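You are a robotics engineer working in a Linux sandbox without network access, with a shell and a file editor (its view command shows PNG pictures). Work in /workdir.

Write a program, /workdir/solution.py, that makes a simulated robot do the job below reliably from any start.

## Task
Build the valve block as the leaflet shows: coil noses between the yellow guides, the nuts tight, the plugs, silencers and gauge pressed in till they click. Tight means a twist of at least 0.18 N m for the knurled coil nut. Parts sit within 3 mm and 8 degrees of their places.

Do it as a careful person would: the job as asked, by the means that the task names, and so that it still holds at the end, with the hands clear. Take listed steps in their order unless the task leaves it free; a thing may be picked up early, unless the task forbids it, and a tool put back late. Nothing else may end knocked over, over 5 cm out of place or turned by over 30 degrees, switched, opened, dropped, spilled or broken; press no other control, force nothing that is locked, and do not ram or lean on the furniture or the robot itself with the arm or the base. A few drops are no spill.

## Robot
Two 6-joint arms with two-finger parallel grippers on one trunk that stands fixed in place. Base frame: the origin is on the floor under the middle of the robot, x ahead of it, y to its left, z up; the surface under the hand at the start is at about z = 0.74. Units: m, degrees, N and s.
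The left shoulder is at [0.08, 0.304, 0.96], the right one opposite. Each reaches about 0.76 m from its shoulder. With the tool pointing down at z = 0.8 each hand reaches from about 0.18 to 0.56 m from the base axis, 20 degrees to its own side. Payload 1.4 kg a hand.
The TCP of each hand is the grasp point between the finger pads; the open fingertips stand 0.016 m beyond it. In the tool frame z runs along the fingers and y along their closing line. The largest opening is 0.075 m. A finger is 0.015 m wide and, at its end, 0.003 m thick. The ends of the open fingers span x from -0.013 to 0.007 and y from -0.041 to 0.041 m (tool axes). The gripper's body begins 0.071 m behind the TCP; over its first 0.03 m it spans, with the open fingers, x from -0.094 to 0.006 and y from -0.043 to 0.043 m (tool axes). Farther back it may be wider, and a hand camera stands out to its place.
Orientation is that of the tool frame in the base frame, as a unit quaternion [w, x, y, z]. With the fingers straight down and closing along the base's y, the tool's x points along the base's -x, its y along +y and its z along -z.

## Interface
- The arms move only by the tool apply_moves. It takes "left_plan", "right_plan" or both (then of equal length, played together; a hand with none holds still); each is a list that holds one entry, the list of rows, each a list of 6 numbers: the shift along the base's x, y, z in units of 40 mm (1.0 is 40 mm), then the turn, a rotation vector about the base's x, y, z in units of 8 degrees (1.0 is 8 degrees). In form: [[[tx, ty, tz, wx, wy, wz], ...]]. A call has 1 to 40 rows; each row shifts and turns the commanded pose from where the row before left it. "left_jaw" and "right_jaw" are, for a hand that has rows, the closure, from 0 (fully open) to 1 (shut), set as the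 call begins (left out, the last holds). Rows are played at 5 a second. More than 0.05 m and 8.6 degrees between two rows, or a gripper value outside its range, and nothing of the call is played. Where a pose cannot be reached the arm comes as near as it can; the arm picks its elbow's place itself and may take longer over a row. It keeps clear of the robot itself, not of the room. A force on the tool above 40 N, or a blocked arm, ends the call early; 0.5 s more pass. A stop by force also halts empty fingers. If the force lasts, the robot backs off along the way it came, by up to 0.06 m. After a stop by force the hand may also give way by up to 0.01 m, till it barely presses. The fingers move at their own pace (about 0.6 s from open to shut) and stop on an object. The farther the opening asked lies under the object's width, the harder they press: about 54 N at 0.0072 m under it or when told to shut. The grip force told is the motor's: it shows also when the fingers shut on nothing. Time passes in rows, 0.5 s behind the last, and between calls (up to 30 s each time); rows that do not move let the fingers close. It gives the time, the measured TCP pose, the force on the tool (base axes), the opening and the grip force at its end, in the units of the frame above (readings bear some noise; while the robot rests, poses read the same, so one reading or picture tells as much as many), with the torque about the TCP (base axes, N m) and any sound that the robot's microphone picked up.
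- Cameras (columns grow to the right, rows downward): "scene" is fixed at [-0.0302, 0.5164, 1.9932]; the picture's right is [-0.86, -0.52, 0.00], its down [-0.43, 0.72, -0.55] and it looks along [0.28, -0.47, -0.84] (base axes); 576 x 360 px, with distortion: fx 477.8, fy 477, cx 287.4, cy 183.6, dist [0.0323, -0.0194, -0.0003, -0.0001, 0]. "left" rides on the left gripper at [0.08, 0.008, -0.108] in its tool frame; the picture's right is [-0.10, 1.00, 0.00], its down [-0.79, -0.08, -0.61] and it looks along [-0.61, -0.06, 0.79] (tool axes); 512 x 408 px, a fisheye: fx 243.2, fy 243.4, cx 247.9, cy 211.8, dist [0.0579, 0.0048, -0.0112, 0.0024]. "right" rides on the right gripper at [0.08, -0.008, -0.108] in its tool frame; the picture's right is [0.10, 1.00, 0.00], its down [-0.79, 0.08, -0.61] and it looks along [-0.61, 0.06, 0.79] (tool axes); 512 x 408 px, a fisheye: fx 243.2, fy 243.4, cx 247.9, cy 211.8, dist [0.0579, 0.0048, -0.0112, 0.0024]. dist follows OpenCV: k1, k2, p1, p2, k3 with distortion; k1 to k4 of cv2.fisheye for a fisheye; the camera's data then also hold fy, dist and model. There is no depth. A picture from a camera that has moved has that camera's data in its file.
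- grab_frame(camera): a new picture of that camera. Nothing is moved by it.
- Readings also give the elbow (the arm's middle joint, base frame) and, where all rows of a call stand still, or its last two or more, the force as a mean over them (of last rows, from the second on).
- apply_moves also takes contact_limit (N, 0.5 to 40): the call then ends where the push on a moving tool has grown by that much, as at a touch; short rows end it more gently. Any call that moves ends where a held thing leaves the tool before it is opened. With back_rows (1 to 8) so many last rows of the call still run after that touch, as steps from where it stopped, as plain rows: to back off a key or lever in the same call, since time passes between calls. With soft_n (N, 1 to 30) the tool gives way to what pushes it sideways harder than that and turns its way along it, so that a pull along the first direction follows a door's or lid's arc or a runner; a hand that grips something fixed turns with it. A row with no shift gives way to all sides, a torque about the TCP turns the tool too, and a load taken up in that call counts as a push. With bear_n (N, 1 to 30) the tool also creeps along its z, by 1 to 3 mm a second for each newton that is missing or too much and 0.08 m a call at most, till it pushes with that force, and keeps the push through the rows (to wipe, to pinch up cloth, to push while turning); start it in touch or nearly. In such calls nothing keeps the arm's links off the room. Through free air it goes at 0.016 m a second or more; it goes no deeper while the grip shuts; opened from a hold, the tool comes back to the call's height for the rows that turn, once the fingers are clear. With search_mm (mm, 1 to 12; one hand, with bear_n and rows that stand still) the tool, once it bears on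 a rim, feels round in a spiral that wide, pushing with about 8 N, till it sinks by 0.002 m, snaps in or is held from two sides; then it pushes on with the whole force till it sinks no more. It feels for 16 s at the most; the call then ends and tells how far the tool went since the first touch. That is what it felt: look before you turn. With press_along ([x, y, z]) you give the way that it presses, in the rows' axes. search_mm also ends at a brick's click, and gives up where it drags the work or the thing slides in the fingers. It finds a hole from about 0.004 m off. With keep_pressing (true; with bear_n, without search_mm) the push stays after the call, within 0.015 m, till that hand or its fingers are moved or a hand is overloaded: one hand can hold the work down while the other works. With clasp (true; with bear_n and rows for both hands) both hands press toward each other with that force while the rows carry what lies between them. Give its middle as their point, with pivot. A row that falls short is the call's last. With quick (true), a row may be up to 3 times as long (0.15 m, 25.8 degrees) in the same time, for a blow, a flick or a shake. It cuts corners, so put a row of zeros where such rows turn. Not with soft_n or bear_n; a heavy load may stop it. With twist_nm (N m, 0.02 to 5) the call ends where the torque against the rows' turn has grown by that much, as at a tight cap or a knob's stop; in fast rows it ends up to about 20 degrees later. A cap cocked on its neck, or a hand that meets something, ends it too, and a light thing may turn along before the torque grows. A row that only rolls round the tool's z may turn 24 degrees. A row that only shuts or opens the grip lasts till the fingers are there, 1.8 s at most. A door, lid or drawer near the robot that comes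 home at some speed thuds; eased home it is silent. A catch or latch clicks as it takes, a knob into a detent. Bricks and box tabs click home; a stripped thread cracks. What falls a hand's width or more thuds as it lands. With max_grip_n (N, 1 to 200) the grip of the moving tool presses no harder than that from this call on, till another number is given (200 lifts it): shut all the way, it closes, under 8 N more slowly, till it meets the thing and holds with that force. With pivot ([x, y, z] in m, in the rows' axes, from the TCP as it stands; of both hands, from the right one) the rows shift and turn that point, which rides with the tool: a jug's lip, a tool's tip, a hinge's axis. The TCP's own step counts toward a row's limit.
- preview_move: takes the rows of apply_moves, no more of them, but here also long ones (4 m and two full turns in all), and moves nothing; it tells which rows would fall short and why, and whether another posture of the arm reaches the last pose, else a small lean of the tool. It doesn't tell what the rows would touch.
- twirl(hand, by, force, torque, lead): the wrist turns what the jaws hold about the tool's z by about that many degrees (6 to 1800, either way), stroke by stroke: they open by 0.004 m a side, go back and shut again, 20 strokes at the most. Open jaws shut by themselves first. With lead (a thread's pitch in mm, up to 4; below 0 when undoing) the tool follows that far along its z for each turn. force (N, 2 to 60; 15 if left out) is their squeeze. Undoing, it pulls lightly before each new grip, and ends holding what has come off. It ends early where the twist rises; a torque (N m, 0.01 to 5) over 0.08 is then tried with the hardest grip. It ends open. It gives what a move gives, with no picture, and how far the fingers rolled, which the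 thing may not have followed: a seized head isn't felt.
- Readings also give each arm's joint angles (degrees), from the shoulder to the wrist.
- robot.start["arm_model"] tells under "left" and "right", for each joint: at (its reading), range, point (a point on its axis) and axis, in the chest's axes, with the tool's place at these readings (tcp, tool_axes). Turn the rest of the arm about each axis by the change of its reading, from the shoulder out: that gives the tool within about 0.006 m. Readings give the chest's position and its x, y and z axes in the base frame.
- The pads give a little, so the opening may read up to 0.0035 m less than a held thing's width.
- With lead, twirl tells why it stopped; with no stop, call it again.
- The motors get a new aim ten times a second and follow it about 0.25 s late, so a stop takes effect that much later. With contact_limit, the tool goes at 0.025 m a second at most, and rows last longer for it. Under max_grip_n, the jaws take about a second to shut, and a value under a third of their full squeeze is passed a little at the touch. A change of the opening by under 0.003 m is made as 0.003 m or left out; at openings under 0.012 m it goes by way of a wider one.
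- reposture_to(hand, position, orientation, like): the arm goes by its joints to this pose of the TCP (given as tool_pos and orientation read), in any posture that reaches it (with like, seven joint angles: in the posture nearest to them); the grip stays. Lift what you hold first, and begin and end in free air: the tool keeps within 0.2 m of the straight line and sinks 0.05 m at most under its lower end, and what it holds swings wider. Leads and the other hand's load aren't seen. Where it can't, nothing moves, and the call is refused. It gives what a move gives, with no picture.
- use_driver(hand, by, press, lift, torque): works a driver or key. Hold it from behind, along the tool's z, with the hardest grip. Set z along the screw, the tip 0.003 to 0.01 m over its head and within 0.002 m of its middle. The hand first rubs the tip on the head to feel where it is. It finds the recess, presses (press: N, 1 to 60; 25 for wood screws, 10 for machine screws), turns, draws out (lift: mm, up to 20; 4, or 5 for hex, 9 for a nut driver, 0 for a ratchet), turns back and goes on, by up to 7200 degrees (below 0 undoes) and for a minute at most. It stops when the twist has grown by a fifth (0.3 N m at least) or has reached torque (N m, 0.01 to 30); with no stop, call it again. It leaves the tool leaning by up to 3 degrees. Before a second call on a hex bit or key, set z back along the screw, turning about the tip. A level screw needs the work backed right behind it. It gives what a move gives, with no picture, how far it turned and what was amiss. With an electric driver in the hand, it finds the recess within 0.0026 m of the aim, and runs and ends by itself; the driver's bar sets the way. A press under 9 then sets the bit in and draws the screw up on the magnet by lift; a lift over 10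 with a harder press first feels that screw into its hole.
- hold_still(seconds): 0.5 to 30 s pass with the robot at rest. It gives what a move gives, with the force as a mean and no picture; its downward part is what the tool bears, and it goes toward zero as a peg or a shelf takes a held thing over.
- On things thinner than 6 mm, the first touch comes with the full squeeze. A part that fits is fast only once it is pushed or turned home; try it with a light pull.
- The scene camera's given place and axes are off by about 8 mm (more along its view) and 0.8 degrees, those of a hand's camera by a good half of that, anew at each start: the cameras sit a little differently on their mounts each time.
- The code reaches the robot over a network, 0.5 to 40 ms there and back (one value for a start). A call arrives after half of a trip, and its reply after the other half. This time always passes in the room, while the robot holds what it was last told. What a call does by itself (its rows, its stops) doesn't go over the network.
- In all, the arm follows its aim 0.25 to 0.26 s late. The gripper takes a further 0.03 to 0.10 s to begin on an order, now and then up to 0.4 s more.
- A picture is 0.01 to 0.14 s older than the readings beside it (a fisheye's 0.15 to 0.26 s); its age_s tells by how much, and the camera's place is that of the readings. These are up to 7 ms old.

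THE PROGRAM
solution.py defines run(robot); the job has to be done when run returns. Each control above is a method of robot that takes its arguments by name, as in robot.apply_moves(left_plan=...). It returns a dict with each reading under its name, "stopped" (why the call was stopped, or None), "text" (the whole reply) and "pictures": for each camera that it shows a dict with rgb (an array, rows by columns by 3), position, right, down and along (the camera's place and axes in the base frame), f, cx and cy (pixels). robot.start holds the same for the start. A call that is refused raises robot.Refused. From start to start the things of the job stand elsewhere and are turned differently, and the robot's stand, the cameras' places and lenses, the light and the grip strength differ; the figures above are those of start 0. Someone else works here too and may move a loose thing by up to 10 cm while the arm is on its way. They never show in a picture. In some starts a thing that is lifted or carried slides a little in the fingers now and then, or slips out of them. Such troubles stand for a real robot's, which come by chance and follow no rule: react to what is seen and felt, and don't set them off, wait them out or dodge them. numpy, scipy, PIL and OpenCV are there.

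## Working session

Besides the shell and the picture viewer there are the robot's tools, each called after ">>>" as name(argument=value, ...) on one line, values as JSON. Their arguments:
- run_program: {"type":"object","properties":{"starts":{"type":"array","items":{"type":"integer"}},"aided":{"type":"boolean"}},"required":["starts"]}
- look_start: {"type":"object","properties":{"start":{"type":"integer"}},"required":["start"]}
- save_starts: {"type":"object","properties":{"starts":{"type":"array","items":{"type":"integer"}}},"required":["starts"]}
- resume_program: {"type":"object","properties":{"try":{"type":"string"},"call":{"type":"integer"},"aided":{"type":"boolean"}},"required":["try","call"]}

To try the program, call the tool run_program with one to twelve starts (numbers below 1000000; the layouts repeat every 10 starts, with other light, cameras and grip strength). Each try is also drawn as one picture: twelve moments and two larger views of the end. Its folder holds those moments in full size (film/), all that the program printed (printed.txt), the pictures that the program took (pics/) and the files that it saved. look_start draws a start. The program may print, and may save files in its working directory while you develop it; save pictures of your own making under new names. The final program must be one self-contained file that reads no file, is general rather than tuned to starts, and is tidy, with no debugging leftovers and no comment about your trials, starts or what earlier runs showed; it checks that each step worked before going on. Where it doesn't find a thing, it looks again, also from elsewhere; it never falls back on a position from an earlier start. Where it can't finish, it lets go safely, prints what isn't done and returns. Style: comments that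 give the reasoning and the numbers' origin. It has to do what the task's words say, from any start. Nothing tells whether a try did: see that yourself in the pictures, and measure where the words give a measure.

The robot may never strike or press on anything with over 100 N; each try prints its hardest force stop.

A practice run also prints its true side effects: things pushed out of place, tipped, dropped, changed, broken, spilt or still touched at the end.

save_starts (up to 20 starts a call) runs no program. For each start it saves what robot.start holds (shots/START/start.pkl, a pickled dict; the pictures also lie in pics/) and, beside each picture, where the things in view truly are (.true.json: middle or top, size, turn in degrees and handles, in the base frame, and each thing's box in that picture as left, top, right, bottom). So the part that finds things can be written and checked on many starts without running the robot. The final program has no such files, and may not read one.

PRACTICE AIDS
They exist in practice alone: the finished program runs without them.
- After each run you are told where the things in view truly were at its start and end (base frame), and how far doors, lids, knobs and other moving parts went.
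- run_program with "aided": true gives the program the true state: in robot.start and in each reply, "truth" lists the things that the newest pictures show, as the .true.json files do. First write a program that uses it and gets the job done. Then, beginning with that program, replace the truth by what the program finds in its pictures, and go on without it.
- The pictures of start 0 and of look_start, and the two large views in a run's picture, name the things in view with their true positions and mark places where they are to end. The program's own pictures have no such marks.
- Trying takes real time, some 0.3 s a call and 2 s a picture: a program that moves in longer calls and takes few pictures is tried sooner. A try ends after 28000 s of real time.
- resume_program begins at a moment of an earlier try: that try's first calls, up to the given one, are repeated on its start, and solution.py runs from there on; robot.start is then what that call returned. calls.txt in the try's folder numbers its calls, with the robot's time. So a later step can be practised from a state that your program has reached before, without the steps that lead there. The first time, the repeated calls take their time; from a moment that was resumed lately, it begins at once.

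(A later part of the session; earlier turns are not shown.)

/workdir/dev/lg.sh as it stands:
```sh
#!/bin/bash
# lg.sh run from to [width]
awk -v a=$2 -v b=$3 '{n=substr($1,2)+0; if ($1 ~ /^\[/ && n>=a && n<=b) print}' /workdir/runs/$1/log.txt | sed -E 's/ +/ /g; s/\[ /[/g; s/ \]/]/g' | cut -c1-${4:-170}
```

```bash
cd /workdir && grep -nE "SQUEEZE|TWIST|MEASURE nut|fit_part nut|TROUBLE" runs/011_start15/log.txt | sed -E 's/ +/ /g; s/MEASURE nut True/M/; s/ERR.*TRUE/TRUE/' | cut -d: -f2- | cut -c1-100 | tr '\n' ';' | sed 's/TWIST/T/g'; echo; echo; grep -nE "SQUEEZE|TWIST|MEASURE nut|fit_part nut|TROUBLE" runs/011_start17/log.txt | sed -E 's/ +/ /g; s/MEASURE nut True/M/; s/ERR.*TRUE/TRUE/' | cut -d: -f2- | cut -c1-100 | head -130 | tr '\n' ';' | sed 's/TWIST/T/g'
```

```text
[104 194] fit_part nut [613. 40. 832.];[138 276] T 0.03;[140 279] M 0.57 [ 0. 0. 7.2 -0. -0. 0. ] TRUE [-0.4 -1.1 6.8] yaw -32;[141 284] T 0.08;[143 291] T 0.02;[145 295] M 0.59 [ 0. 0.1 6.7 -0. -0. 0. ] TRUE [-0.4 -1.1 5.8] yaw 145;[146 299] T 0.01;[148 307] T 0.05;[150 310] M 0.62 [ 0.1 0.1 6.2 -0.1 -0. 0. ] TRUE [-0.4 -1.1 5.8] yaw -44;[151 315] T 0.25;[154 319] SQUEEZE 10 6.3;[155 320] T 0.09;[156 320] T 0.08;[157 321] T 0.06;[158 322] T 0.07;[159 324] T 0.08;[160 325] T 0.01;[163 329] SQUEEZE 15 17.5;[164 330] T 0.11;[165 331] T 0.07;[166 332] T 0.06;[167 333] T 0.2;[168 334] T 0.1;[169 335] T 0.11;[172 338] SQUEEZE 20 16.6;[173 339] T 0.1;[174 340] T 0.21;[175 341] T -0.0;[176 342] T 0.23;[177 343] T 0.13;[178 344] T 0.16;[181 347] M 0.65 [ 0.1 0.1 4.8 -0.1 -0. 0. ] TRUE [-0.4 -1.1 4.8] yaw 155;[181 347] fit_part nut [566. 6. 832.];[205 397] T 0.04;[207 401] M 0.73 [ 0. 0. 7.4 -0. -0.1 -0. ] TRUE [-0.6 0.2 6.8] yaw -24;[208 405] T 0.1;[210 413] T 0.04;[212 416] M 0.76 [ 0. 0.1 6.5 -0.1 -0.1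 -0. ] TRUE [-0.6 0.2 5.8] yaw 146;[213 421] T -0.0;[215 429] T 0.05;[217 432] M 0.72 [ 0. 0.1 6.1 -0.2 -0.2 -0. ] TRUE [-0.6 0.2 5.8] yaw -43;[218 437] T 0.13;[220 445] T 0.06;[222 450] M 0.83 [-0. 0. 5.6 -0.2 -0.3 -0. ] TRUE [-0.6 0.2 4.8] yaw 128;[223 454] T 0.21;[226 458] SQUEEZE 10 7.0;[227 459] T 0.1;[228 460] T 0.01;[229 461] T 0.08;[230 462] T 0.04;[231 463] T 0.07;[232 464] T 0.03;[235 468] SQUEEZE 15 16.0;[236 469] T 0.16;[237 470] T 0.08;[238 471] T 0.05;[239 472] T -0.02;[240 473] T 0.06;[241 474] T 0.25;[244 478] SQUEEZE 20 16.2;[245 479] T 0.07;[246 480] T 0.07;[247 481] T 0.1;[248 482] T 0.04;[249 482] T 0.09;[250 484] T 0.15;[253 487] M 0.70 [ 0.1 0. 4.2 -0.2 -0.3 -0. ] TRUE [-0.6 0.2 4.8] yaw -35;[253 487] fit_part nut [519. -28. 832.];[278 541] T 0.06;[280 545] MEASURE nut False 0.09 [-0. -0. 8. 0. 0. 0.] TRUE [-58.6 0.2 4.8] yaw -35;[281 552] T 0.05;[283 563] T 0.13;[285 568] MEASURE nut False 0.13 [-0. -0. 8. 0. 0. 0.] TRUE [-58.6 0.2 4.8] yaw -35;[286 574] T -0.08;[288 585] T 0.05;[290 590] MEASURE nut False 0.14 [-0. -0. 8. 0. 0. 0.] TRUE [-58.6 0.2 4.8] yaw -35;[291 596] T 0.04;[293 607] T 0.01;[295 612] MEASURE nut False 0.08 [-0. -0. 8. 0. 0. 0.] TRUE [-58.6 0.2 4.8] yaw -35;[296 619] T -0.02;[298 630] T 0.01;[300 634] MEASURE nut False 0.12 [-0. -0. 8. 0. 0. 0.] TRUE [-58.6 0.2 4.8] yaw -35;[301 641] T 0.02;[303 652] T 0.1;[305 656] MEASURE nut False 0.07 [-0. -0. 8. 0. 0. 0.] TRUE [-58.6 0.2 4.8] yaw -35;[306 663] T 0.1;[308 673] T 0.11;[310 678] MEASURE nut False 0.12 [-0. -0. 8. 0. 0. 0.] TRUE [-58.6 0.2 4.8] yaw -34;[311 684] T 0.08;[313 695] T 0.13;[315 700] MEASURE nut False 0.08 [-0. -0. 8. 0. 0. 0.] TRUE [-58.6 0.2 4.8] yaw -34;[316 706] T -0.06;[318 717] T 0.11;[320 721] MEASURE nut False 0.11 [-0. -0. 8. 0. 0. 0.] TRUE [-58.6 0.2 4.8]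 yaw -34;[321 728] T 0.11;[323 738] T 0.22;[326 744] SQUEEZE 10 37.5;[327 745] T 0.09;[328 746] T 0.1;[329 746] T 0.07;[330 748] T 0.08;[331 748] T -0.04;[332 749] T 0.17;[335 754] SQUEEZE 15 33.2;[336 755] T 0.11;[337 756] T 0.25;[338 757] T 0.08;[339 758] T 0.09;[340 759] T 0.03;[341 760] T 0.11;[344 765] SQUEEZE 20 37.9;[345 766] T 0.11;[346 767] T 0.1;[347 768] T 0.08;[348 768] T 0.06;[349 770] T -0.0;[350 770] T 0.07;[353 774] MEASURE nut False 0.05 [-0. -0. 8. 0. 0. 0.] TRUE [-58.6 0.2 4.8] yaw -34;[506 1069] TROUBLE stopped in row 12 (left hand): the arm was blocked; the commanded pose is now the;

[95 201] fit_part nut [656. 109. 832.];[119 257] T 0.11;[121 262] MEASURE nut False 0.29 [-0. 0. 7.3 0. 0. 0. ] TRUE [ 0.3 -0.6 6.8] yaw 171;[122 286] T 0.09;[124 294] T 0.08;[126 298] MEASURE nut False 0.25 [-0. 0. 7.3 0. 0. 0. ] TRUE [ 0.3 -0.6 5.8] yaw -7;[127 326] T 0.08;[129 334] T 0.08;[131 338] M 0.57 [ 0. -0. 6.6 0. -0. -0. ] TRUE [ 0.3 -0.6 5.8] yaw 165;[132 342] T 0.1;[134 351] T 0.12;[136 355] M 0.56 [ 0. -0.1 5.7 0.1 -0.1 0. ] TRUE [ 0.3 -0.6 4.8] yaw -28;[137 359] T 0.17;[139 368] T 0.13;[141 372] M 0.68 [ 0. -0.2 5.1 0.1 -0.1 0. ] TRUE [ 0.3 -0.6 3.8] yaw 147;[142 377] T 0.09;[144 386] T 0.23;[147 389] SQUEEZE 10 6.9;[148 390] T 0.02;[149 391] T 0.02;[150 392] T 0.05;[151 393] T 0.12;[152 394] T 0.16;[153 395] T -0.03;[156 399] SQUEEZE 15 13.4;[157 400] T 0.07;[158 401] T 0.05;[159 402] T 0.13;[160 403] T -0.0;[161 404] T 0.11;[162 405] T 0.15;[165 409] SQUEEZE 20 17.0;[166 410] T 0.11;[167 410] T 0.07;[168 411] T 0.05;[169 412] T -0.02;[170 414] T 0.04;[171 415] T 0.11;[174 418] M 0.63 [ 0.1 -0.2 3.6 0.1 -0.1 0. ] TRUE [ 0.3 -0.6 3.8] yaw -95;[174 418] fit_part nut [599. 95. 832.];[176 430] TROUBLE the nut was moved;[178 434] fit_part nut [599. 95. 832.];[208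 485] T 0.08;[210 490] M 0.73 [ 0. -0.1 7.3 0.1 -0.1 -0. ] TRUE [-0.2 -0.5 6.8] yaw -58;[211 495] T 0.09;[213 504] T 0.12;[215 510] M 0.67 [ 0. -0.1 5.8 0.2 -0.2 -0. ] TRUE [-0.2 -0.5 5.8] yaw 72;[216 514] T 0.12;[218 524] T 0.0;[220 529] M 0.72 [ 0.1 -0.2 5.8 0.2 -0.2 -0. ] TRUE [-0.2 -0.5 4.8] yaw -168;[221 534] T 0.12;[223 544] T 0.09;[225 548] M 0.71 [-0. -0.1 4.1 0.2 -0.3 -0. ] TRUE [-0.2 -0.5 4.8] yaw -47;[226 554] T 0.1;[228 563] T 0.07;[230 567] M 0.68 [-0. -0.2 3.9 0.3 -0.4 -0. ] TRUE [-0.2 -0.5 3.8] yaw 73;[231 572] T 0.1;[233 582] T 0.05;[235 587] M 0.69 [-0.1 -0.1 2.7 0.3 -0.5 -0. ] TRUE [-0.2 -0.5 2.8] yaw -167;[236 592] T 0.05;[238 602] T 0.07;[240 607] M 0.73 [-0.1 -0.1 1.3 0.4 -0.6 -0. ] TRUE [-0.2 -0.5 1.8] yaw -47;[241 612] T 0.04;[243 621] T 0.09;[245 626] M 0.69 [-0.1 -0.1 0.6 0.4 -0.7 -0. ] TRUE [-0.2 -0.5 0.8] yaw 73;[246 631] T 0.17;[248 641] T 0.09;[250 646] M 0.72 [-0.2 -0.1 -0.2 0.4 -0.7 -0. ] TRUE [-0.2 -0.5 -0.2] yaw -167;[251 651] T 0.17;[253 660] T 0.12;[255 664] M 0.75 [-0.3 -0.1 -0.5 0.4 -0.8 -0. ] TRUE [-0.2 -0.5 -0.2] yaw 69;[256 670] T -0.06;[258 678] T 0.08;[260 683] M 0.72 [-0.3 -0.2 -0.6 0.5 -0.9 -0. ] TRUE [-0.2 -0.5 -0.2] yaw 68;[261 688] T 0.13;[263 697] T 0.03;[265 701] M 0.72 [-0.3 -0.2 -0.5 0.5 -0.9 -0. ] TRUE [-0.2 -0.5 -0.2] yaw 65;[266 706] T 0.07;[268 716] T 0.08;[270 720] M 0.71 [-0.3 -0.2 -0.5 0.6 -0.9 -0. ] TRUE [-0.2 -0.5 -0.2] yaw 64;[271 725] T 0.07;[273 734] T 0.12;[275 739] M 0.68 [-0.3 -0.3 -0.5 0.6 -1. -0. ] TRUE [-0.2 -0.5 -0.2] yaw 62;[276 744] T 0.05;[277 748] TROUBLE the nut does not get tight;[279 751] fit_part nut [599. 95. 832.];[283 759] T 0.13;[285 764] M 0.76 [-0.4 -0.4 -0.4 0.7 -1. -0. ] TRUE [-0.2 -0.5 -0.2] yaw 61;[286 769] T 0.08;[288 778] T 0.15;[290 783] M 0.69 [-0.5 -0.4 -0.7 0.7 -1. -0. ] TRUE [-0.2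 -0.5 -0.2] yaw 61;[291 788] T 0.06;[293 797] T 0.08;[295 802] M 0.75 [-0.5 -0.4 -0.5 0.7 -1. -0. ] TRUE [-0.2 -0.5 -0.2] yaw 59;[297 804] TROUBLE stopped in row 1 (left hand): the held thing left the tool; the commanded pose is ;[299 807] fit_part nut [599. 95. 832.];[303 815] T 0.14;[305 820] M 0.74 [-0.5 -0.3 -0.5 0.7 -1.1 -0. ] TRUE [-0.2 -0.5 -0.2] yaw 58;[306 825] T 0.07;[308 835] T 0.11;[310 839] M 0.71 [-0.6 -0.3 -0.9 0.6 -1.1 -0. ] TRUE [-0.2 -0.5 -0.2] yaw 58;[311 844] T -0.01;[313 854] T 0.09;[315 858] M 0.82 [-0.6 -0.3 -0.8 0.6 -1.1 -0. ] TRUE [-0.2 -0.5 -0.2] yaw 58;[316 863] T 0.03;[318 872] T 0.09;[320 877] M 0.75 [-0.7 -0.3 -0.9 0.7 -1.1 -0. ] TRUE [-0.2 -0.5 -0.2] yaw 58;[321 882] T 0.03;[323 891] T 0.14;[325 895] M 0.74 [-0.7 -0.4 -1. 0.7 -1.1 0. ] TRUE [-0.2 -0.5 -0.2] yaw 58;[326 900] T 0.21;[329 904] SQUEEZE 10 8.0;[330 905] T 0.0;[331 907] T -0.16;[332 908] T 0.04;[333 909] T 0.13;[334 910] T 0.09;[335 911] T 0.1;[338 914] SQUEEZE 15 11.8;[339 916] T -0.09;[340 917] T 0.07;[341 918] T 0.11;[342 919] T 0.11;[343 920] T 0.13;[344 921] T 0.2;[347 924] SQUEEZE 20 18.5;[348 926] T -0.1;[349 927] T -0.05;[350 928] T 0.02;[351 929] T 0.07;
```

```bash
cd /workdir && dev/lg.sh 011_start15 253 279 190; echo; dev/lg.sh 011_start12 326 376 190 | grep -vE "TWIST"
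```

```text
[253 487] look ma0.67/982 seen 0 sh-1.00 tool [560.6 15.9 879.] ERR [0.5 -0.1 0.8] tilt 0 TRUE [-0.6 0.2 4.8] yaw -35 
[253 487] MEASURE nut True 0.70 [0.1 0. 4.2 -0.2 -0.3 -0.] ERR [0.6 -0.1 -0.6] tilt 0 TRUE [-0.6 0.2 4.8] yaw -35
[253 487] fit_part nut [519. -28. 832.]
[253 487] fetch nut [519. -28. 832.]
[253 487] take left nut w25.6 tilt25 [494. 251. 750.]
[254 494] play l 21 tool [491.2 254. 811.4] F [-0.6 0.9 -0.7] M [-1. 0. 6.] w 37.1
[255 494] look so0.52/140 ma0.57/464 seen 1 sh0.83 tool [490.6 254.1 811.7] ERR [-1.5 -1.9 -0.1] tilt 0 
[256 497] play l 10 tool [494.2 255.4 772.7] F [0. -0.5 0.9] M [2. 2. 3.] w 37.1
[257 497] look so0.52/120 ma0.55/103 seen 1 sh0.62 tool [494. 255.4 773.2] ERR [-1.8 -1.5 0.] tilt 0 
[258 498] play l 2 tool [492.1 255.7 769.] F [1.6 -0.4 2.] M [3. 5. 4.] w 37.1
[259 499] play l 1 tool [493.7 255.7 769.7] F [-1.9 -0.3 -0.2] M [1. -10. 1.] w 24.6
[260 499] look so0.53/113 ma0.52/84 seen 1 sh0.59 tool [493.8 256. 769.4] ERR [-1.6 -2.1 0.2] tilt 0 grip [5.1 0. 18.9]
[261 501] play l 8 tool [491.3 255.7 789.] F [-0.4 -0.8 -1.2] M [-1. -1. 0.] w 24.6
[261 501] insert left [519. -28. 832.]
[261 501] carry_to left [519. -28. 832.] 23.2
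[262 506] play l 22 foot [0.9 -2.2 18.4] lean [-0.5 1.] yaw 0.0 F [0.5 -0.8 0.1] M [1. 6. -3.] w 24.6
[263 506] look ma0.79/1222 seen 1 sh0.64 foot [-0.7 -1.5 18.5] lean [-0.5 1.] yaw -0.0 ERR [0.4 -0.6 -0.3] tilt 2 TRUE [-1.2 -0.7 18.8] yaw -133 grip [5.1 0. 18.9]
[264 508] play l 4 foot [0.2 -1.6 9.8] lean [-0.4 0.5] yaw -0.0 F [2.6 -1.6 0.7] M [-3. 6. 0.] w 24.6
[265 508] look ma0.76/1195 seen 1 sh0.59 foot [-1.5 2.1 7.6] lean [-1. 2.] yaw -0.0 ERR [-0.5 3.1 -2.2] tilt 2 TRUE [-1.2 -0.7 9.8] yaw -133 grip [2.2 0. 22.3]
[266 509] play l 2 foot [0.3 -0.7 9.] lean [-0.4 0.4] yaw -0.0 F [1.6 -1.5 0.5] M [-2. 1. -2.] w 24.6
[267 510] play l 2 foot [-0.6 0.3 12.8] lean [-0. -0.] yaw 0.0 F [-3. 2.7 -1.3] M [-2. 0. -2.] w 24.6
[268 511] play l 2 foot [0.3 0.6 13.2] lean [-0. -0.2] yaw 0.0 F [0.8 0.2 -0.8] M [-6. 1. -3.] w 24.6
[269 512] play l 2 foot [-0.1 -0.2 11.5] lean [-0. -0.] yaw 0.0 F [6.9 -5.2 0.3] M [5. 10. -2.] w 24.6
[269 512] press [513. -24. 859.] 4
[270 515] play l 12 foot [0.4 -0.5 7.] lean [0.2 0.3] yaw 0.0 F [-0.6 -0.1 3.3] M [-3. -4. 2.] w 24.6
[270 515] start_nut left
[271 517] play l 6 foot [-0.7 -0.2 8.] lean [0.4 0.3] yaw 0.0 F [-5.3 3.8 -1.9] M [-2. -4. 3.] w 24.6
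[271 517] let_go left placed
[272 518] play l 1 foot [-1.7 2.7 12.3] lean [0.5 -0.3] yaw 0.0 F [-2.1 1.3 -0.4] M [-7. 1. -2.] w 36.7
[273 520] play l 7 tool [514.1 -18.8 894.2] F [-2.1 1.7 -0.9] M [-3. -3. 1.] w 36.7
[273 520] tighten nut [519. -28. 832.]
[273 520] strokes nut
[273 520] park left
[274 527] play l 28 tool [262.6 477.7 990.8] F [0.8 0.5 1.] M [1. 0. -2.] w 36.7
[275 532] play r 26 tool [521.6 -32.9 880.7] F [-2.5 -0.9 -0.9] M [3. -10. -3.] w 37.1
[276 532] look ma0.73/973 seen 0 sh-1.00 tool [515.8 -34. 874.9] ERR [58.6 -0.2 3.2] tilt 0 TRUE [-58.6 0.2 4.8] yaw -35 
[277 534] play r 5 tool [519.5 -32.9 852.8] F [6.2 2.4 0.5] M [-4. 4. 0.] w 37.1
[278 541] play r 19 tool [516.7 -26.1 858.5] F [-7.9 -6.4 -1.] M [10. -3. 3.] w 0.0
[278 541] TWIST 0.06
[279 545] play r 19 tool [519.9 -31.6 856.1] F [-7. -3. -2.5] M [3. -6. -4.] w 37.1

[326 1124] play r 6 tool [445.6 -147.5 877.6] F [0. 0.3 -0.2] M [2. -5. -3.] w 11.0
[326 1124] fit_part nut [485. -166. 832.]
[326 1124] fetch nut [485. -166. 832.]
[326 1124] take left nut w25.6 tilt-5 [405. 259. 750.]
[326 1124] park right
[327 1133] play r 28 tool [215.9 -518.7 989.] F [1.4 -1. 0.5] M [1. 6. 3.] w 11.0
[328 1138] play l 19 tool [402.3 259.6 817.] F [-1.3 0.5 0.4] M [-2. 4. 2.] w 36.8
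[329 1138] look so0.64/156 ma0.74/38 seen 1 sh0.89 tool [402.3 258.9 816.5] ERR [-3.9 2.6 0.] tilt 0 
[330 1140] play l 10 tool [406. 256. 772.3] F [0.2 0. -0.3] M [6. 6. 1.] w 36.8
[331 1140] look so0.68/129 ma0.92/12 seen 1 sh0.81 tool [406.2 255.9 771.7] ERR [-3.9 2.5 0.] tilt 0 
[332 1142] play l 2 tool [406.6 255.3 770.5] F [0.4 0. 0.3] M [-3. 2. -2.] w 36.8
[333 1142] play l 1 tool [406.6 254.9 770.4] F [0.7 0.5 -0.7] M [-6. 3. 0.] w 24.4
[334 1142] look so0.64/118 ma1.00/12 seen 1 sh0.78 tool [406.7 255. 770.6] ERR [-3.5 2.5 0.2] tilt 0 grip [-0.9 0.1 20.4]
[335 1145] play l 8 tool [403.6 253.6 792.2] F [0.4 0.4 -0.9] M [-4. -2. -5.] w 24.4
[335 1145] set_down left [300. 0. 740.]
[335 1145] carry_to left [300. 0. 740.] 20
[336 1149] play l 20 tool [302.4 -1.8 783.4] F [-0.2 0.3 -0.5] M [5. 0. 0.] w 24.4
[337 1149] look ma0.70/474 seen 1 sh0.96 tool [302.8 -1.8 783.5] ERR [-1.4 -0.7 -1.] tilt 1 grip [-0.9 0.1 20.4]
[337 1149] press [301. -0. 760.] 3
[338 1153] play l 14 tool [300.5 -0.8 759.4] F [-0.2 0.5 1.3] M [0. -3. 3.] w 24.4
[338 1153] let_go left loose
[339 1154] play l 1 tool [299.3 -1.8 759.] F [1.4 -0.8 0.1] M [0. 2. -3.] w 36.3
[340 1156] play l 7 tool [297.7 -1.9 788.7] F [-0.6 0.4 -0.6] M [-3. 1. -6.] w 36.3
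[340 1156] take right nut w25.6 tilt0 [299. -2. 740.]
[340 1156] park left
[341 1162] play l 24 tool [321.5 367.8 990.5] F [1.3 -0.8 0.4] M [-2. -2. 0.] w 36.3
[342 1170] play r 39 tool [299.4 -1.1 807.8] F [0.7 -0.6 1.] M [0. 3. 5.] w 37.0
[343 1170] look ma0.70/482 seen 1 sh0.85 tool [302.5 -1.9 809.3] ERR [-0.1 1.2 0.1] tilt 0 
[344 1173] play r 11 tool [302.2 0.6 762.7] F [0.1 0.1 0.9] M [0. -1. 3.] w 37.0
[345 1173] look ma0.68/220 seen 1 sh0.76 tool [302. 1.4 762.3] ERR [1.2 0.9 0.1] tilt 0 
[346 1174] play r 2 tool [301.9 1.6 762.1] F [1.6 1.1 2.3] M [4. 9. -1.] w 37.0
[347 1175] play r 2 tool [301.8 1.7 762.1] F [4.7 2.6 2.9] M [4. 14. 5.] w 36.8
[348 1176] play r 2 tool [302. 1.1 761.8] F [1.2 2.4 3.8] M [10. 7. 1.] w 37.0
[349 1177] play r 2 tool [301.8 1.1 761.9] F [0. -0.5 4.8] M [8. 7. 1.] w 37.0
[350 1178] play r 1 tool [301.7 0.9 763.1] F [-2. -1.8 -0.4] M [2. 3. -3.] w 24.6
[351 1178] look ma0.69/232 seen 1 sh0.67 tool [301.1 1.2 762.7] ERR [2.3 1.4 -0.7] tilt 1 grip [-0.4 0. 22.5]
[352 1181] play r 8 tool [300.1 -0.3 784.1] F [0.1 0. -1.7] M [7. -4. -2.] w 24.6
[352 1181] insert right [485. -166. 832.]
[352 1181] carry_to right [485. -166. 832.] 23.2
[353 1186] play r 22 foot [-0.3 0.5 25.5] lean [-0.2 0.2] yaw 0.0 F [0.6 0.9 0.8] M [-1. -3. 2.] w 24.6
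[354 1186] look fi0.72/176 ma0.76/1072 seen 1 sh0.72 foot [-2.5 1.5 24.] lean [-0. 0.2] yaw -0.0 ERR [-1.6 2.7 -4.8] tilt 4 TRUE [-0.8 -1.2 28.8] yaw 40 grip [-0.4 0. 22.5]
[355 1188] play r 6 foot [-0.1 1.2 15.3] lean [0. 0.2] yaw 0.0 F [-1. 0.2 0.2] M [-1. 3. 0.] w 24.6
[356 1188] look fi0.76/182 ma0.76/1038 seen 1 sh0.65 foot [-0.6 2.2 15.2] lean [0.1 0.2] yaw 0.0 ERR [-1.7 2.4 -5.6] tilt 4 TRUE [1.1 -0.1 20.8] yaw 40 grip [-0.4 0. 22.5]
[357 1189] play r 2 foot [-0.4 -0.3 10.5] lean [0.2 0.1] yaw 0.0 F [0.3 0.9 -0.4] M [-2. 1. 0.] w 24.6
[358 1190] play r 2 foot [-1. -0.5 8.1] lean [0.2 0.1] yaw -0.0 F [-5.1 -2.1 -2.] M [-3. -6. -4.] w 24.6
[359 1191] play r 2 foot [-0.3 -0.2 10.7] lean [0. 0.1] yaw 0.0 F [1.3 0.4 -1.] M [-3. 1. -3.] w 24.6
[359 1191] press [486. -166. 861.] 4
[360 1194] play r 12 foot [-0.7 -0.3 5.3] lean [0.5 -0.3] yaw -0.0 F [2.2 1. 2.3] M [3. 3. -1.] w 24.6
[360 1194] start_nut right
[361 1200] play r 24 foot [1.6 1.9 5.9] lean [-1. -0.2] yaw -0.0 F [1.5 0.5 -0.3] M [1. -1. -1.] w 24.6
[361 1200] let_go right placed
[362 1200] play r 1 foot [0.3 1.6 4.6] lean [-0.8 -0.2] yaw 0.0 F [0.4 0.3 0.5] M [-4. -2. -2.] w 36.6
[363 1202] play r 7 tool [485.8 -163.9 891.1] F [0.2 0.2 -0.4] M [2. -3. 1.] w 36.6
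[363 1202] tighten nut [485. -166. 832.]
[363 1202] strokes nut
[364 1209] play r 26 tool [485. -167.9 880.7] F [1.2 1.5 -0.1] M [3. -2. -2.] w 36.6
[365 1209] look fi0.77/171 ma0.75/1032 seen 4 sh-1.00 tool [485.4 -169.8 880.4] ERR [57.9 0.2 6.1] tilt 0 TRUE [-57.9 -0.2 -0.2] yaw 49 
[366 1211] play r 6 tool [485.6 -168.4 859.7] F [0.7 0.5 0.4] M [-2. -1. 2.] w 36.6
[367 1220] play r 31 tool [485.5 -166. 859.9] F [2.5 -0.2 0.8] M [1. 0. -3.] w 0.0
[368 1227] play r 31 tool [484.7 -166.1 855.9] F [2.6 0.4 -0.4] M [2. 2. -1.] w 37.0
[369 1227] look fi0.77/242 ma0.76/1051 seen 3 sh-1.00 tool [484.7 -165. 855.4] ERR [57.9 0.2 6.1] tilt 0 TRUE [-57.9 -0.2 -0.2] yaw 49 
[369 1227] MEASURE nut False 0.11 [0. -0. 5.9 -0. 0. -0.] ERR [57.9 0.2 6.1] tilt 0 TRUE [-57.9 -0.2 -0.2] yaw 49
[370 1236] play r 31 tool [485.2 -165.2 856.6] F [0.5 0.3 0.] M [-6. -14. -2.] w 7.1
[371 1243] play r 31 tool [484.8 -166.5 855.3] F [2. 0.4 0.4] M [-4. 3. 4.] w 36.1
[372 1252] play r 31 tool [485.4 -165. 857.1] F [3.5 0.5 0.2] M [-4. -10. 2.] w 7.1
[373 1259] play r 31 tool [484.8 -167. 855.4] F [2.3 0.8 0.4] M [-1. -1. -1.] w 36.1
[374 1259] look fi0.73/202 ma0.77/984 seen 3 sh-1.00 tool [484.6 -167. 855.4] ERR [57.9 0.2 6.1] tilt 0 TRUE [-57.9 -0.2 -0.2] yaw 49 
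[374 1259] MEASURE nut False 0.11 [0. -0. 5.9 -0. 0. -0.] ERR [57.9 0.2 6.1] tilt 0 TRUE [-57.9 -0.2 -0.2] yaw 49
[375 1264] TEXT apply_moves stopped in row 12 (right hand): the held thing left the tool; the commanded pose is now the measured one
[376 1265] TROUBLE stopped in row 12 (right hand): the held thing left the tool; the commanded pose is now the measured one
[376 1265] recover
```

```bash
cd /workdir && sed -n 255,298p src/60_world.py; dev/lg.sh 011_start17 611 620 190; dev/lg.sh 011_start17 710 716 190;  dev/lg.sh 011_start17 739 756 190
```

```text
                else:
                    self.move_holder(body, known[body])
                    found = not attempt and count[body] > 60 and self.find_holder(view, body, body.pose, np.arange(-40, 41, 8) * DEG, 130)
                if not found:
                    del free[body]
            if not free:
                return

    def check_parts(self, view):
        """Fit the loose parts in view; gives those that are still where they were."""
        near = [part for part in self.loose() if self.in_view(view, part)]
        if not near:
            return []
        for part in near:
            self.put_to_rest(part)
        before = {part: part.pose for part in near}
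        share, count, _ = fit(view, self.scene(), {part: self.resting(part) for part in near}, None, (5, 3, 2, 1.5))
        seen = [part for part in near if share[part] > MATCHED + 0.05 and count[part] >= 20]
        for part in set(near) - set(seen):
            part.pose = before[part]
        return seen

    def check_grip(self, arm, view, level):
        """See how the held part lies between the pads; False if it does not show there.

        It can only slide in their plane and turn about the closing line.  One picture tells
        little along the line of sight, so it helps to know the `level` of its foot.  Without
        that, the grip is kept unless the part has clearly slid, which it does downward.
        """
        part, tool = arm.held, arm.tool
        ahead = unit(np.cross(tool[:3, 1], UP))
        axes = part.pose[:3, :3].T @ np.c_[ahead, tool[:3, 1], np.cross(ahead, tool[:3, 1])]
        if level is None:
            start, looseness = part.pose, spread((1.2, 0.3, 3), (0.3, 3, 0.5), axes)
            trials = ((0, 0), (0, 4), (0, -4), (0, 8), (4, 2), (-4, 2), (0, 12), (5, 8), (-5, 8))
        else:
            start, looseness = at_level(part.shape, part.pose, level), spread((3, 0.3, 0.2), (0.3, 1, 0.5), axes)
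            trials = ((0, 0), (3, 0), (-3, 0), (6, 0), (-6, 0))
        best = (0, start)
        for forth, down in trials:
            part.pose = shifted(start, forth * ahead - down * UP)
            share, _, _ = fit(view, self.scene(), {part: looseness}, None, (4, 3, 2, 1.5))
            best = max(best, (share[part] - 0.01 * np.hypot(forth, down), part.pose), key=lambda entry: entry[0])
            if best[0] > 0.6:
[611 1979] look fi1.00/28 ma0.67/1026 seen 0 sh-1.00 tool [542.3 78.3 852.3] ERR [0.5 0.9 -0.8] tilt 0 TRUE [0.2 -0.6 -0.2] yaw 14 
[611 1979] MEASURE nut True 0.63 [0.7 0.2 -0.7 -0.6 0.7 0.] ERR [0.5 0.9 -0.5] tilt 0 TRUE [0.2 -0.6 -0.2] yaw 14
[611 1979] TROUBLE the nut does not get tight
[611 1979] recover
[612 1980] play l 1 tool [541.1 78.9 849.4] F [2.5 -1.6 -0.5] M [1. 5. 1.] w 46.4
[613 1982] play l 6 tool [544.8 76.8 878.] F [1. -0.6 0.3] M [-7. -12. -1.] w 46.4
[613 1982] fit_part plug [640. 171. 781.]
[613 1982] fetch plug [640. 171. 781.]
[613 1982] take left plug w21 tilt50 [498. -131. 750.]
[614 1997] play l 22 tool [493.1 -127.1 815.8] F [1.8 -1.9 0.] M [1. 2. 0.] w 31.5
[615 1997] look ma0.56/181 seen 0 sh-1.00 tool [492.4 -126.6 815.8] ERR [6. -7. 0.] tilt 0 
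[615 1997] TROUBLE the plug was moved
[615 1997] recover
[616 2000] play l 1 tool [492.1 -125.9 814.5] F [-2.5 1.6 0.3] M [-1. -5. -1.] w 42.5
[617 2002] play l 6 tool [491.1 -124.9 837.4] F [0.1 0.7 -1.] M [-5. -2. -2.] w 42.5
[617 2002] fit_part plug [640. 171. 781.]
[617 2002] fetch plug [640. 171. 781.]
[617 2002] take left plug w21 tilt50 [506. -138. 750.]
[618 2016] play l 5 tool [498.2 -134. 822.] F [-2.2 1. 0.7] M [1. 4. -1.] w 32.5
[619 2016] look ma0.60/91 seen 0 sh0.81 tool [498.3 -135. 821.7] ERR [0.1 1. 0.] tilt 0 
[619 2016] TROUBLE the plug was moved
[619 2016] recover
[620 2020] play l 1 tool [498.2 -136.6 823.2] F [0.2 -1. -0.5] M [3. 0. 3.] w 43.6
[710 2245] look fi0.64/81 ma0.68/749 seen 0 sh-1.00 tool [477.2 86.5 833.9] ERR [-0.3 0.7 -0.1] tilt 0 TRUE [0.3 -0.7 1.2] yaw 170 
[710 2245] MEASURE silencer True 0.59 [0.1 -0. 1.2 0. 0. 0.] ERR [-0.2 0.7 0.] tilt 0 TRUE [0.3 -0.7 1.2] yaw 170
[710 2245] fit_part silencer [489. 50. 772.]
[710 2245] fetch silencer [489. 50. 772.]
[710 2245] take right silencer w15.6 tilt25 [593. -113. 750.]
[711 2249] play r 13 tool [590.1 -114.8 826.] F [1.7 1.1 0.4] M [-3. 0. -4.] w 26.7
[712 2249] look fi0.70/365 ma0.67/638 seen 0 sh0.47 tool [590. -113.3 825.9] ERR [0.1 0.1 -0.] tilt 0 
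[712 2249] TROUBLE the silencer was moved
[712 2249] recover
[713 2251] play r 1 tool [589.5 -113. 825.5] F [0.8 0.7 -0.1] M [2. 0. -2.] w 37.6
[714 2253] play r 6 tool [588.8 -112.9 851.3] F [3. 0.1 0.4] M [-2. -4. -2.] w 37.6
[714 2253] fit_part silencer [489. 50. 772.]
[714 2253] fetch silencer [489. 50. 772.]
[714 2253] take right silencer w15.6 tilt25 [592. -114. 750.]
[715 2256] play r 6 tool [590.8 -113.9 831.9] F [1.3 0.4 0.1] M [-2. 2. 6.] w 26.7
[716 2256] look fi0.69/350 ma0.66/655 seen 0 sh0.48 tool [590.3 -112.9 831.8] ERR [0.4 -0. -0.] tilt 0 
[716 2256] TROUBLE the silencer was moved
[716 2256] recover
[739 2290] look fi0.64/372 ma0.63/547 seen 0 sh-1.00 tool [484.7 46.8 831.4] ERR [-0.3 0.7 -0.3] tilt 0 TRUE [0.3 -0.7 1.2] yaw 62 
[739 2290] MEASURE silencer True 0.59 [0. -0. 1.8 0. -0. 0.] ERR [-0.3 0.7 0.6] tilt 0 TRUE [0.3 -0.7 1.2] yaw 62
[739 2290] fit_part gauge [713. 127. 770.]
[739 2290] fetch gauge [713. 127. 770.]
[739 2290] hunt gauge
[739 2290] look_at 240 0
[740 2293] play r 12 tool [528.2 -153.1 867.2] F [1.4 1.1 0.3] M [0. -2. -6.] w 75.0
[741 2293] look fi0.64/524 ma0.70/574 seen 1 sh-1.00 tool [528.4 -151.9 867.7] ERR [-0.3 0.7 0.6] tilt 0 
[741 2293] look_at 240 60
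[742 2300] play r 11 tool [533.7 -162.6 869.2] F [-0.2 -0.1 -0.6] M [0. 1. 1.] w 75.0
[743 2300] look fi0.60/506 ma0.61/148 seen 1 sh-1.00 tool [533.4 -162. 869.2] ERR [-0.3 0.7 0.6] tilt 0 
[743 2300] look_at 240 -60
[744 2309] play r 18 tool [533.6 -143.9 870.9] F [0.9 -0.1 0.] M [3. 2. 4.] w 75.0
[745 2309] look fi0.64/534 ma0.67/323 seen 1 sh-1.00 tool [533.4 -144.1 871.1] ERR [-0.3 0.7 0.6] tilt 0 
[745 2309] look_at 240 0
[746 2316] play r 12 tool [478.8 -236.8 869.6] F [3. 0.9 0.5] M [-3. 2. 0.] w 75.0
[747 2316] look fi0.66/528 ma0.66/647 seen 1 sh-1.00 tool [478. -236.9 869.6] ERR [-0.3 0.7 0.6] tilt 0 
[747 2316] take left gauge w39.4 tilt60 [537. -222. 750.]
[747 2316] park right
[748 2324] play r 20 tool [327.9 -349.4 989.1] F [0.9 -0.2 0.6] M [-3. -2. 1.] w 75.0
[749 2332] play l 39 tool [535.3 -217.8 836.4] F [-1. 0.5 0.6] M [1. 3. 2.] w 50.1
[750 2332] look fi0.66/145 seen 1 sh0.73 tool [535.2 -217.7 839.1] ERR [3.6 3.3 -0.] tilt 0 
[750 2332] TROUBLE the gauge was moved
[750 2332] recover
[751 2337] play l 1 tool [535.3 -217.8 839.5] F [-0.4 1.2 -0.5] M [0. 2. 0.] w 61.1
[752 2338] play l 6 tool [534.9 -217.7 861.7] F [-0.1 -0.6 -1.] M [-2. -1. -3.] w 61.1
[752 2338] fit_part gauge [713. 127. 770.]
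[752 2338] fetch gauge [713. 127. 770.]
[752 2338] take left gauge w39.4 tilt60 [534. -224. 750.]
[753 2342] play l 4 tool [534.4 -220.2 840.5] F [-0.5 -0.1 1.3] M [2. 6. 3.] w 50.1
[754 2342] look fi0.50/173 seen 1 sh0.77 tool [534.4 -220.1 840.7] ERR [4.1 4.4 0.2] tilt 0 
[754 2342] TROUBLE the gauge was moved
[754 2342] recover
[755 2345] play l 1 tool [534.5 -219.8 840.2] F [-2.2 1. 0.4] M [-3. 1. 1.] w 61.1
[756 2347] play l 6 tool [533.7 -218.8 861.9] F [-0.3 0.6 -0.9] M [0. -1. 2.] w 61.1
[756 2347] fit_part gauge [713. 127. 770.]
[756 2347] fetch gauge [713. 127. 770.]
[756 2347] take left gauge w39.4 tilt60 [534. -225. 750.]
```

```bash
cd /workdir && cat src/40_kinematics.py; grep -h "TEXT" runs/011_*/log.txt | grep -v "held thing left" | sed -E 's/^\[[0-9 ]+\] +TEXT apply_moves//' | cut -c1-260 | sort | uniq -c | sort -rn | head -30
```

```text
# ---------------------------------------------------------------------------
# The arm's geometry.  Joint angles (rad) are: azimuth, three pitches, the
# wrist's lean out of the arm's plane, and the roll.  Everything takes stacks.
# ---------------------------------------------------------------------------

# From robot.start["arm_model"]: link lengths, the forearm's kink, and the TCP
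# as seen from the point where the last two axes cross.
SHOULDER_OUT, UPPER_ARM, FOREARM, WRIST_DROP, KINK = 20.0, 264.0, 252.2, 74.0, 13.76 * DEG
TCP_FROM_WRIST = np.array([44.0, 0.0, 166.0])
JOINT_LOW = np.array([-140, -88, 24, -88, -88, -118]) * DEG     # the elbow is kept 10 degrees short of straight
JOINT_HIGH = np.array([140, 118, 175, 88, 88, 118]) * DEG


def _plane(azimuth):
    c, s = np.cos(azimuth), np.sin(azimuth)
    return np.stack([c, s, 0 * c], -1), np.stack([-s, c, 0 * c], -1)


def _pitched(out, pitch):
    return out * np.sin(pitch)[..., None] + UP * np.cos(pitch)[..., None]


def forward(shoulder, q):
    """The tool's pose, and a point on each joint's axis with its direction."""
    q = np.moveaxis(np.asarray(q, float), -1, 0)
    out, side = _plane(q[0])
    pitch = q[1] + q[2] + q[3]
    root = shoulder + SHOULDER_OUT * out
    elbow = root + UPPER_ARM * _pitched(out, q[1])
    knuckle = elbow + FOREARM * _pitched(out, q[1] + q[2] - KINK)
    ahead, back = _pitched(out, pitch), _pitched(out, pitch + np.pi / 2)
    wrist = knuckle + WRIST_DROP * ahead
    z = ahead * np.cos(q[4])[..., None] + side * np.sin(q[4])[..., None]
    x = back * np.cos(q[5])[..., None] + np.cross(z, back) * np.sin(q[5])[..., None]
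    tool = np.zeros(q.shape[1:] + (4, 4))
    tool[..., :3, :] = np.stack([x, np.cross(z, x), z, wrist + TCP_FROM_WRIST[0] * x + TCP_FROM_WRIST[2] * z], -1)
    tool[..., 3, 3] = 1
    points = np.stack([shoulder + 0 * out, root, elbow, knuckle, wrist, wrist], -2)
    return tool, points, np.stack([UP + 0 * out, side, side, side, -back, z], -2)


def joints_for(shoulder, tool):
    """Elbow-up joint angles for tool poses; out of reach, the elbow's is beyond its range."""
    x, z = tool[..., :3, 0], tool[..., :3, 2]
    wrist = tool[..., :3, 3] - tool[..., :3, :3] @ TCP_FROM_WRIST - shoulder
    azimuth = np.arctan2(wrist[..., 1], wrist[..., 0])
    out, side = _plane(azimuth)
    lean = np.arcsin(np.clip((z * side).sum(-1), -1, 1))
    pitch = np.arctan2((z * out).sum(-1), z[..., 2]) % (2 * np.pi)
    back = _pitched(out, pitch + np.pi / 2)
    roll = np.arctan2((x * np.cross(z, back)).sum(-1), (x * back).sum(-1))
    span = wrist - SHOULDER_OUT * out - WRIST_DROP * _pitched(out, pitch)
    cosine = ((span ** 2).sum(-1) - UPPER_ARM ** 2 - FOREARM ** 2) / (2 * UPPER_ARM * FOREARM)
    bend = np.arccos(np.clip(cosine, -1, 1)) - np.maximum(cosine - 1, 0)
    upper = (np.arctan2((span * out).sum(-1), span[..., 2])
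             - np.arctan2(FOREARM * np.sin(bend), UPPER_ARM + FOREARM * np.cos(bend)))
    return np.stack([azimuth, upper, bend + KINK, pitch - upper - bend - KINK, lean, roll], -1)


def within_limits(q):
    """The nearest allowed angles; an elbow that is bent more keeps the wrist's direction and the hand's pitch."""
    short = np.maximum(JOINT_LOW[2] - q[..., 2:3], 0)
    return np.clip(q + short * (0, -0.49, 1, -0.51, 0, 0), JOINT_LOW, JOINT_HIGH)


def jacobian(points, axes, at):
    """Shift of the point `at` (first three rows) and turn (last three) per radian of each joint."""
    return np.swapaxes(np.concatenate([np.cross(axes, at[..., None, :] - points), axes], -1), -1, -2)


class Calibration:
    """Where the tool truly is for given joint readings, learnt from what the camera sees.

    The readings' error is nearly all a constant offset of each joint, together with a shift
    and lean of the whole arm.  About 0.7 mm and 0.15 degrees remain, which `local` takes
    up around the place of the last picture.
    """

    PRIOR = np.r_[np.array([8, 2, 2, 3, 3, 3]) * DEG, 40, 40, 8, 0.7 * DEG, 0.7 * DEG]
    REMAINDER = np.diag(np.r_[[0.8] * 3, [0.17 * DEG] * 3] ** 2)

    def __init__(self, shoulder, mount):
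        self.shoulder, self.mount = shoulder, mount
        self.error, self.covariance = np.zeros(11), np.diag(self.PRIOR ** 2)
        self.base, self.local = np.eye(4), np.eye(4)
        self.sightings = []

    def tool(self, q):
        return self.local @ self.base @ forward(self.shoulder, q + self.error[:6])[0]

    def joints(self, tool):
        return joints_for(self.shoulder, inverse(self.local @ self.base) @ tool) - self.error[:6]

    def _camera(self, q):
        """The camera's pose without `local`, and how it moves with each error."""
        tool, points, axes = forward(self.shoulder, q + self.error[:6])
        camera = tool @ self.mount
        lean = jacobian(np.tile(self.shoulder, (2, 1)), np.eye(3)[:2], camera[:3, 3])
        return self.base @ camera, np.c_[jacobian(points, axes, camera[:3, 3]), np.eye(6)[:, :3], lean]

    def camera(self, q):
        """The camera's likeliest pose and its covariance."""
        camera, rows = self._camera(q)
        return self.local @ camera, rows @ self.covariance @ rows.T + self.REMAINDER

    def learn(self, q, camera, information):
        """Take in a camera pose that a picture gave, and fit the errors to all such sightings."""
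        weight = information @ np.linalg.inv(np.eye(6) + self.REMAINDER @ information)
        # Near repeats tell nothing new; the newest stands for them.
        self.sightings = [s for s in self.sightings if np.abs(s[0] - q).max() > 4 * DEG] + [(q, camera, weight)]
        for _ in range(3):
            normal = np.diag(self.PRIOR ** -2)
            gradient = -normal @ self.error
            for joints, seen, weight in self.sightings:
                expected, rows = self._camera(joints)
                miss = difference(seen, expected)
                trust = weight / (1 + miss @ weight @ miss / 200) if len(self.sightings) > 4 else weight
                normal, gradient = normal + rows.T @ trust @ rows, gradient + rows.T @ trust @ miss
            self.covariance = np.linalg.inv(normal)
            self.error = self.error + self.covariance @ gradient
            self.base = shifted(turned(np.eye(4), np.r_[self.error[9:], 0], self.shoulder), self.error[6:9])
        self.local = camera @ inverse(self._camera(q)[0])
     29  heard: snap
     26  stops so far: 1
      1 [506 1069]    TEXT reposture_to stops so far: 1
      1  the right tool went since the first touch: [0.0008, 0.0, -0.0026]
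      1  the right tool went since the first touch: [0.0007, -0.0001, -0.0002]
      1  the right tool went since the first touch: [0.0002, -0.0008, 0.0]
      1  the right tool went since the first touch: [0.0001, -0.0009, 0.0]
      1  the right tool went since the first touch: [0.0001, -0.0005, -0.0045]
      1  the right tool went since the first touch: [0.0001, -0.0002, -0.0062] | heard: snap | stopped in row 3 (right hand): it sank and bears again, or is held from two sides; the commanded pose is now the measured one
      1  the right tool went since the first touch: [0.0001, -0.0001, -0.0042] | heard: snap | stopped in row 3 (right hand): it sank and bears again, or is held from two sides; the commanded pose is now the measured one
      1  the right tool went since the first touch: [0.0, -0.0003, 0.0003]
      1  the right tool went since the first touch: [-0.0013, 0.0067, -0.0389] | stopped in row 3 (right hand): it sank and bears again, or is held from two sides; the commanded pose is now the measured one
      1  the right tool went since the first touch: [-0.0012, 0.0032, -0.003]
      1  the right tool went since the first touch: [-0.0002, -0.0005, -0.0061] | heard: snap | stopped in row 3 (right hand): it sank and bears again, or is held from two sides; the commanded pose is now the measured one
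      1  the left tool went since the first touch: [0.0051, -0.0005, -0.0391] | stopped in row 3 (left hand): it sank and bears again, or is held from two sides; the commanded pose is now the measured one
      1  the left tool went since the first touch: [0.0034, -0.0006, -0.0035]
      1  the left tool went since the first touch: [0.003, -0.0026, -0.04] | stopped in row 3 (left hand): it sank and bears again, or is held from two sides; the commanded pose is now the measured one
      1  the left tool went since the first touch: [0.0026, -0.0047, -0.0347] | stopped in row 3 (left hand): it sank and bears again, or is held from two sides; the commanded pose is now the measured one
      1  the left tool went since the first touch: [0.0004, -0.0004, 0.0]
      1  the left tool went since the first touch: [0.0004, -0.0004, -0.0061] | heard: snap | stopped in row 3 (left hand): it sank and bears again, or is held from two sides; the commanded pose is now the measured one
      1  the left tool went since the first touch: [0.0, -0.0006, 0.0]
      1  the left tool went since the first touch: [0.0, -0.0005, 0.0]
      1  the left tool went since the first touch: [0.0, -0.0002, 0.0003]
      1  the left tool went since the first touch: [-0.0003, 0.0009, -0.0029]
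      1  the left tool went since the first touch: [-0.0002, -0.0005, 0.0]
      1  the left tool went since the first touch: [-0.0002, -0.0003, -0.0009]
      1  the left tool went since the first touch: [-0.0001, -0.0003, -0.0001]
      1  stops so far: 1 | stopped in row 12 (left hand): the arm was blocked; the commanded pose is now the measured one
      1  heard: snap | stops so far: 1
```

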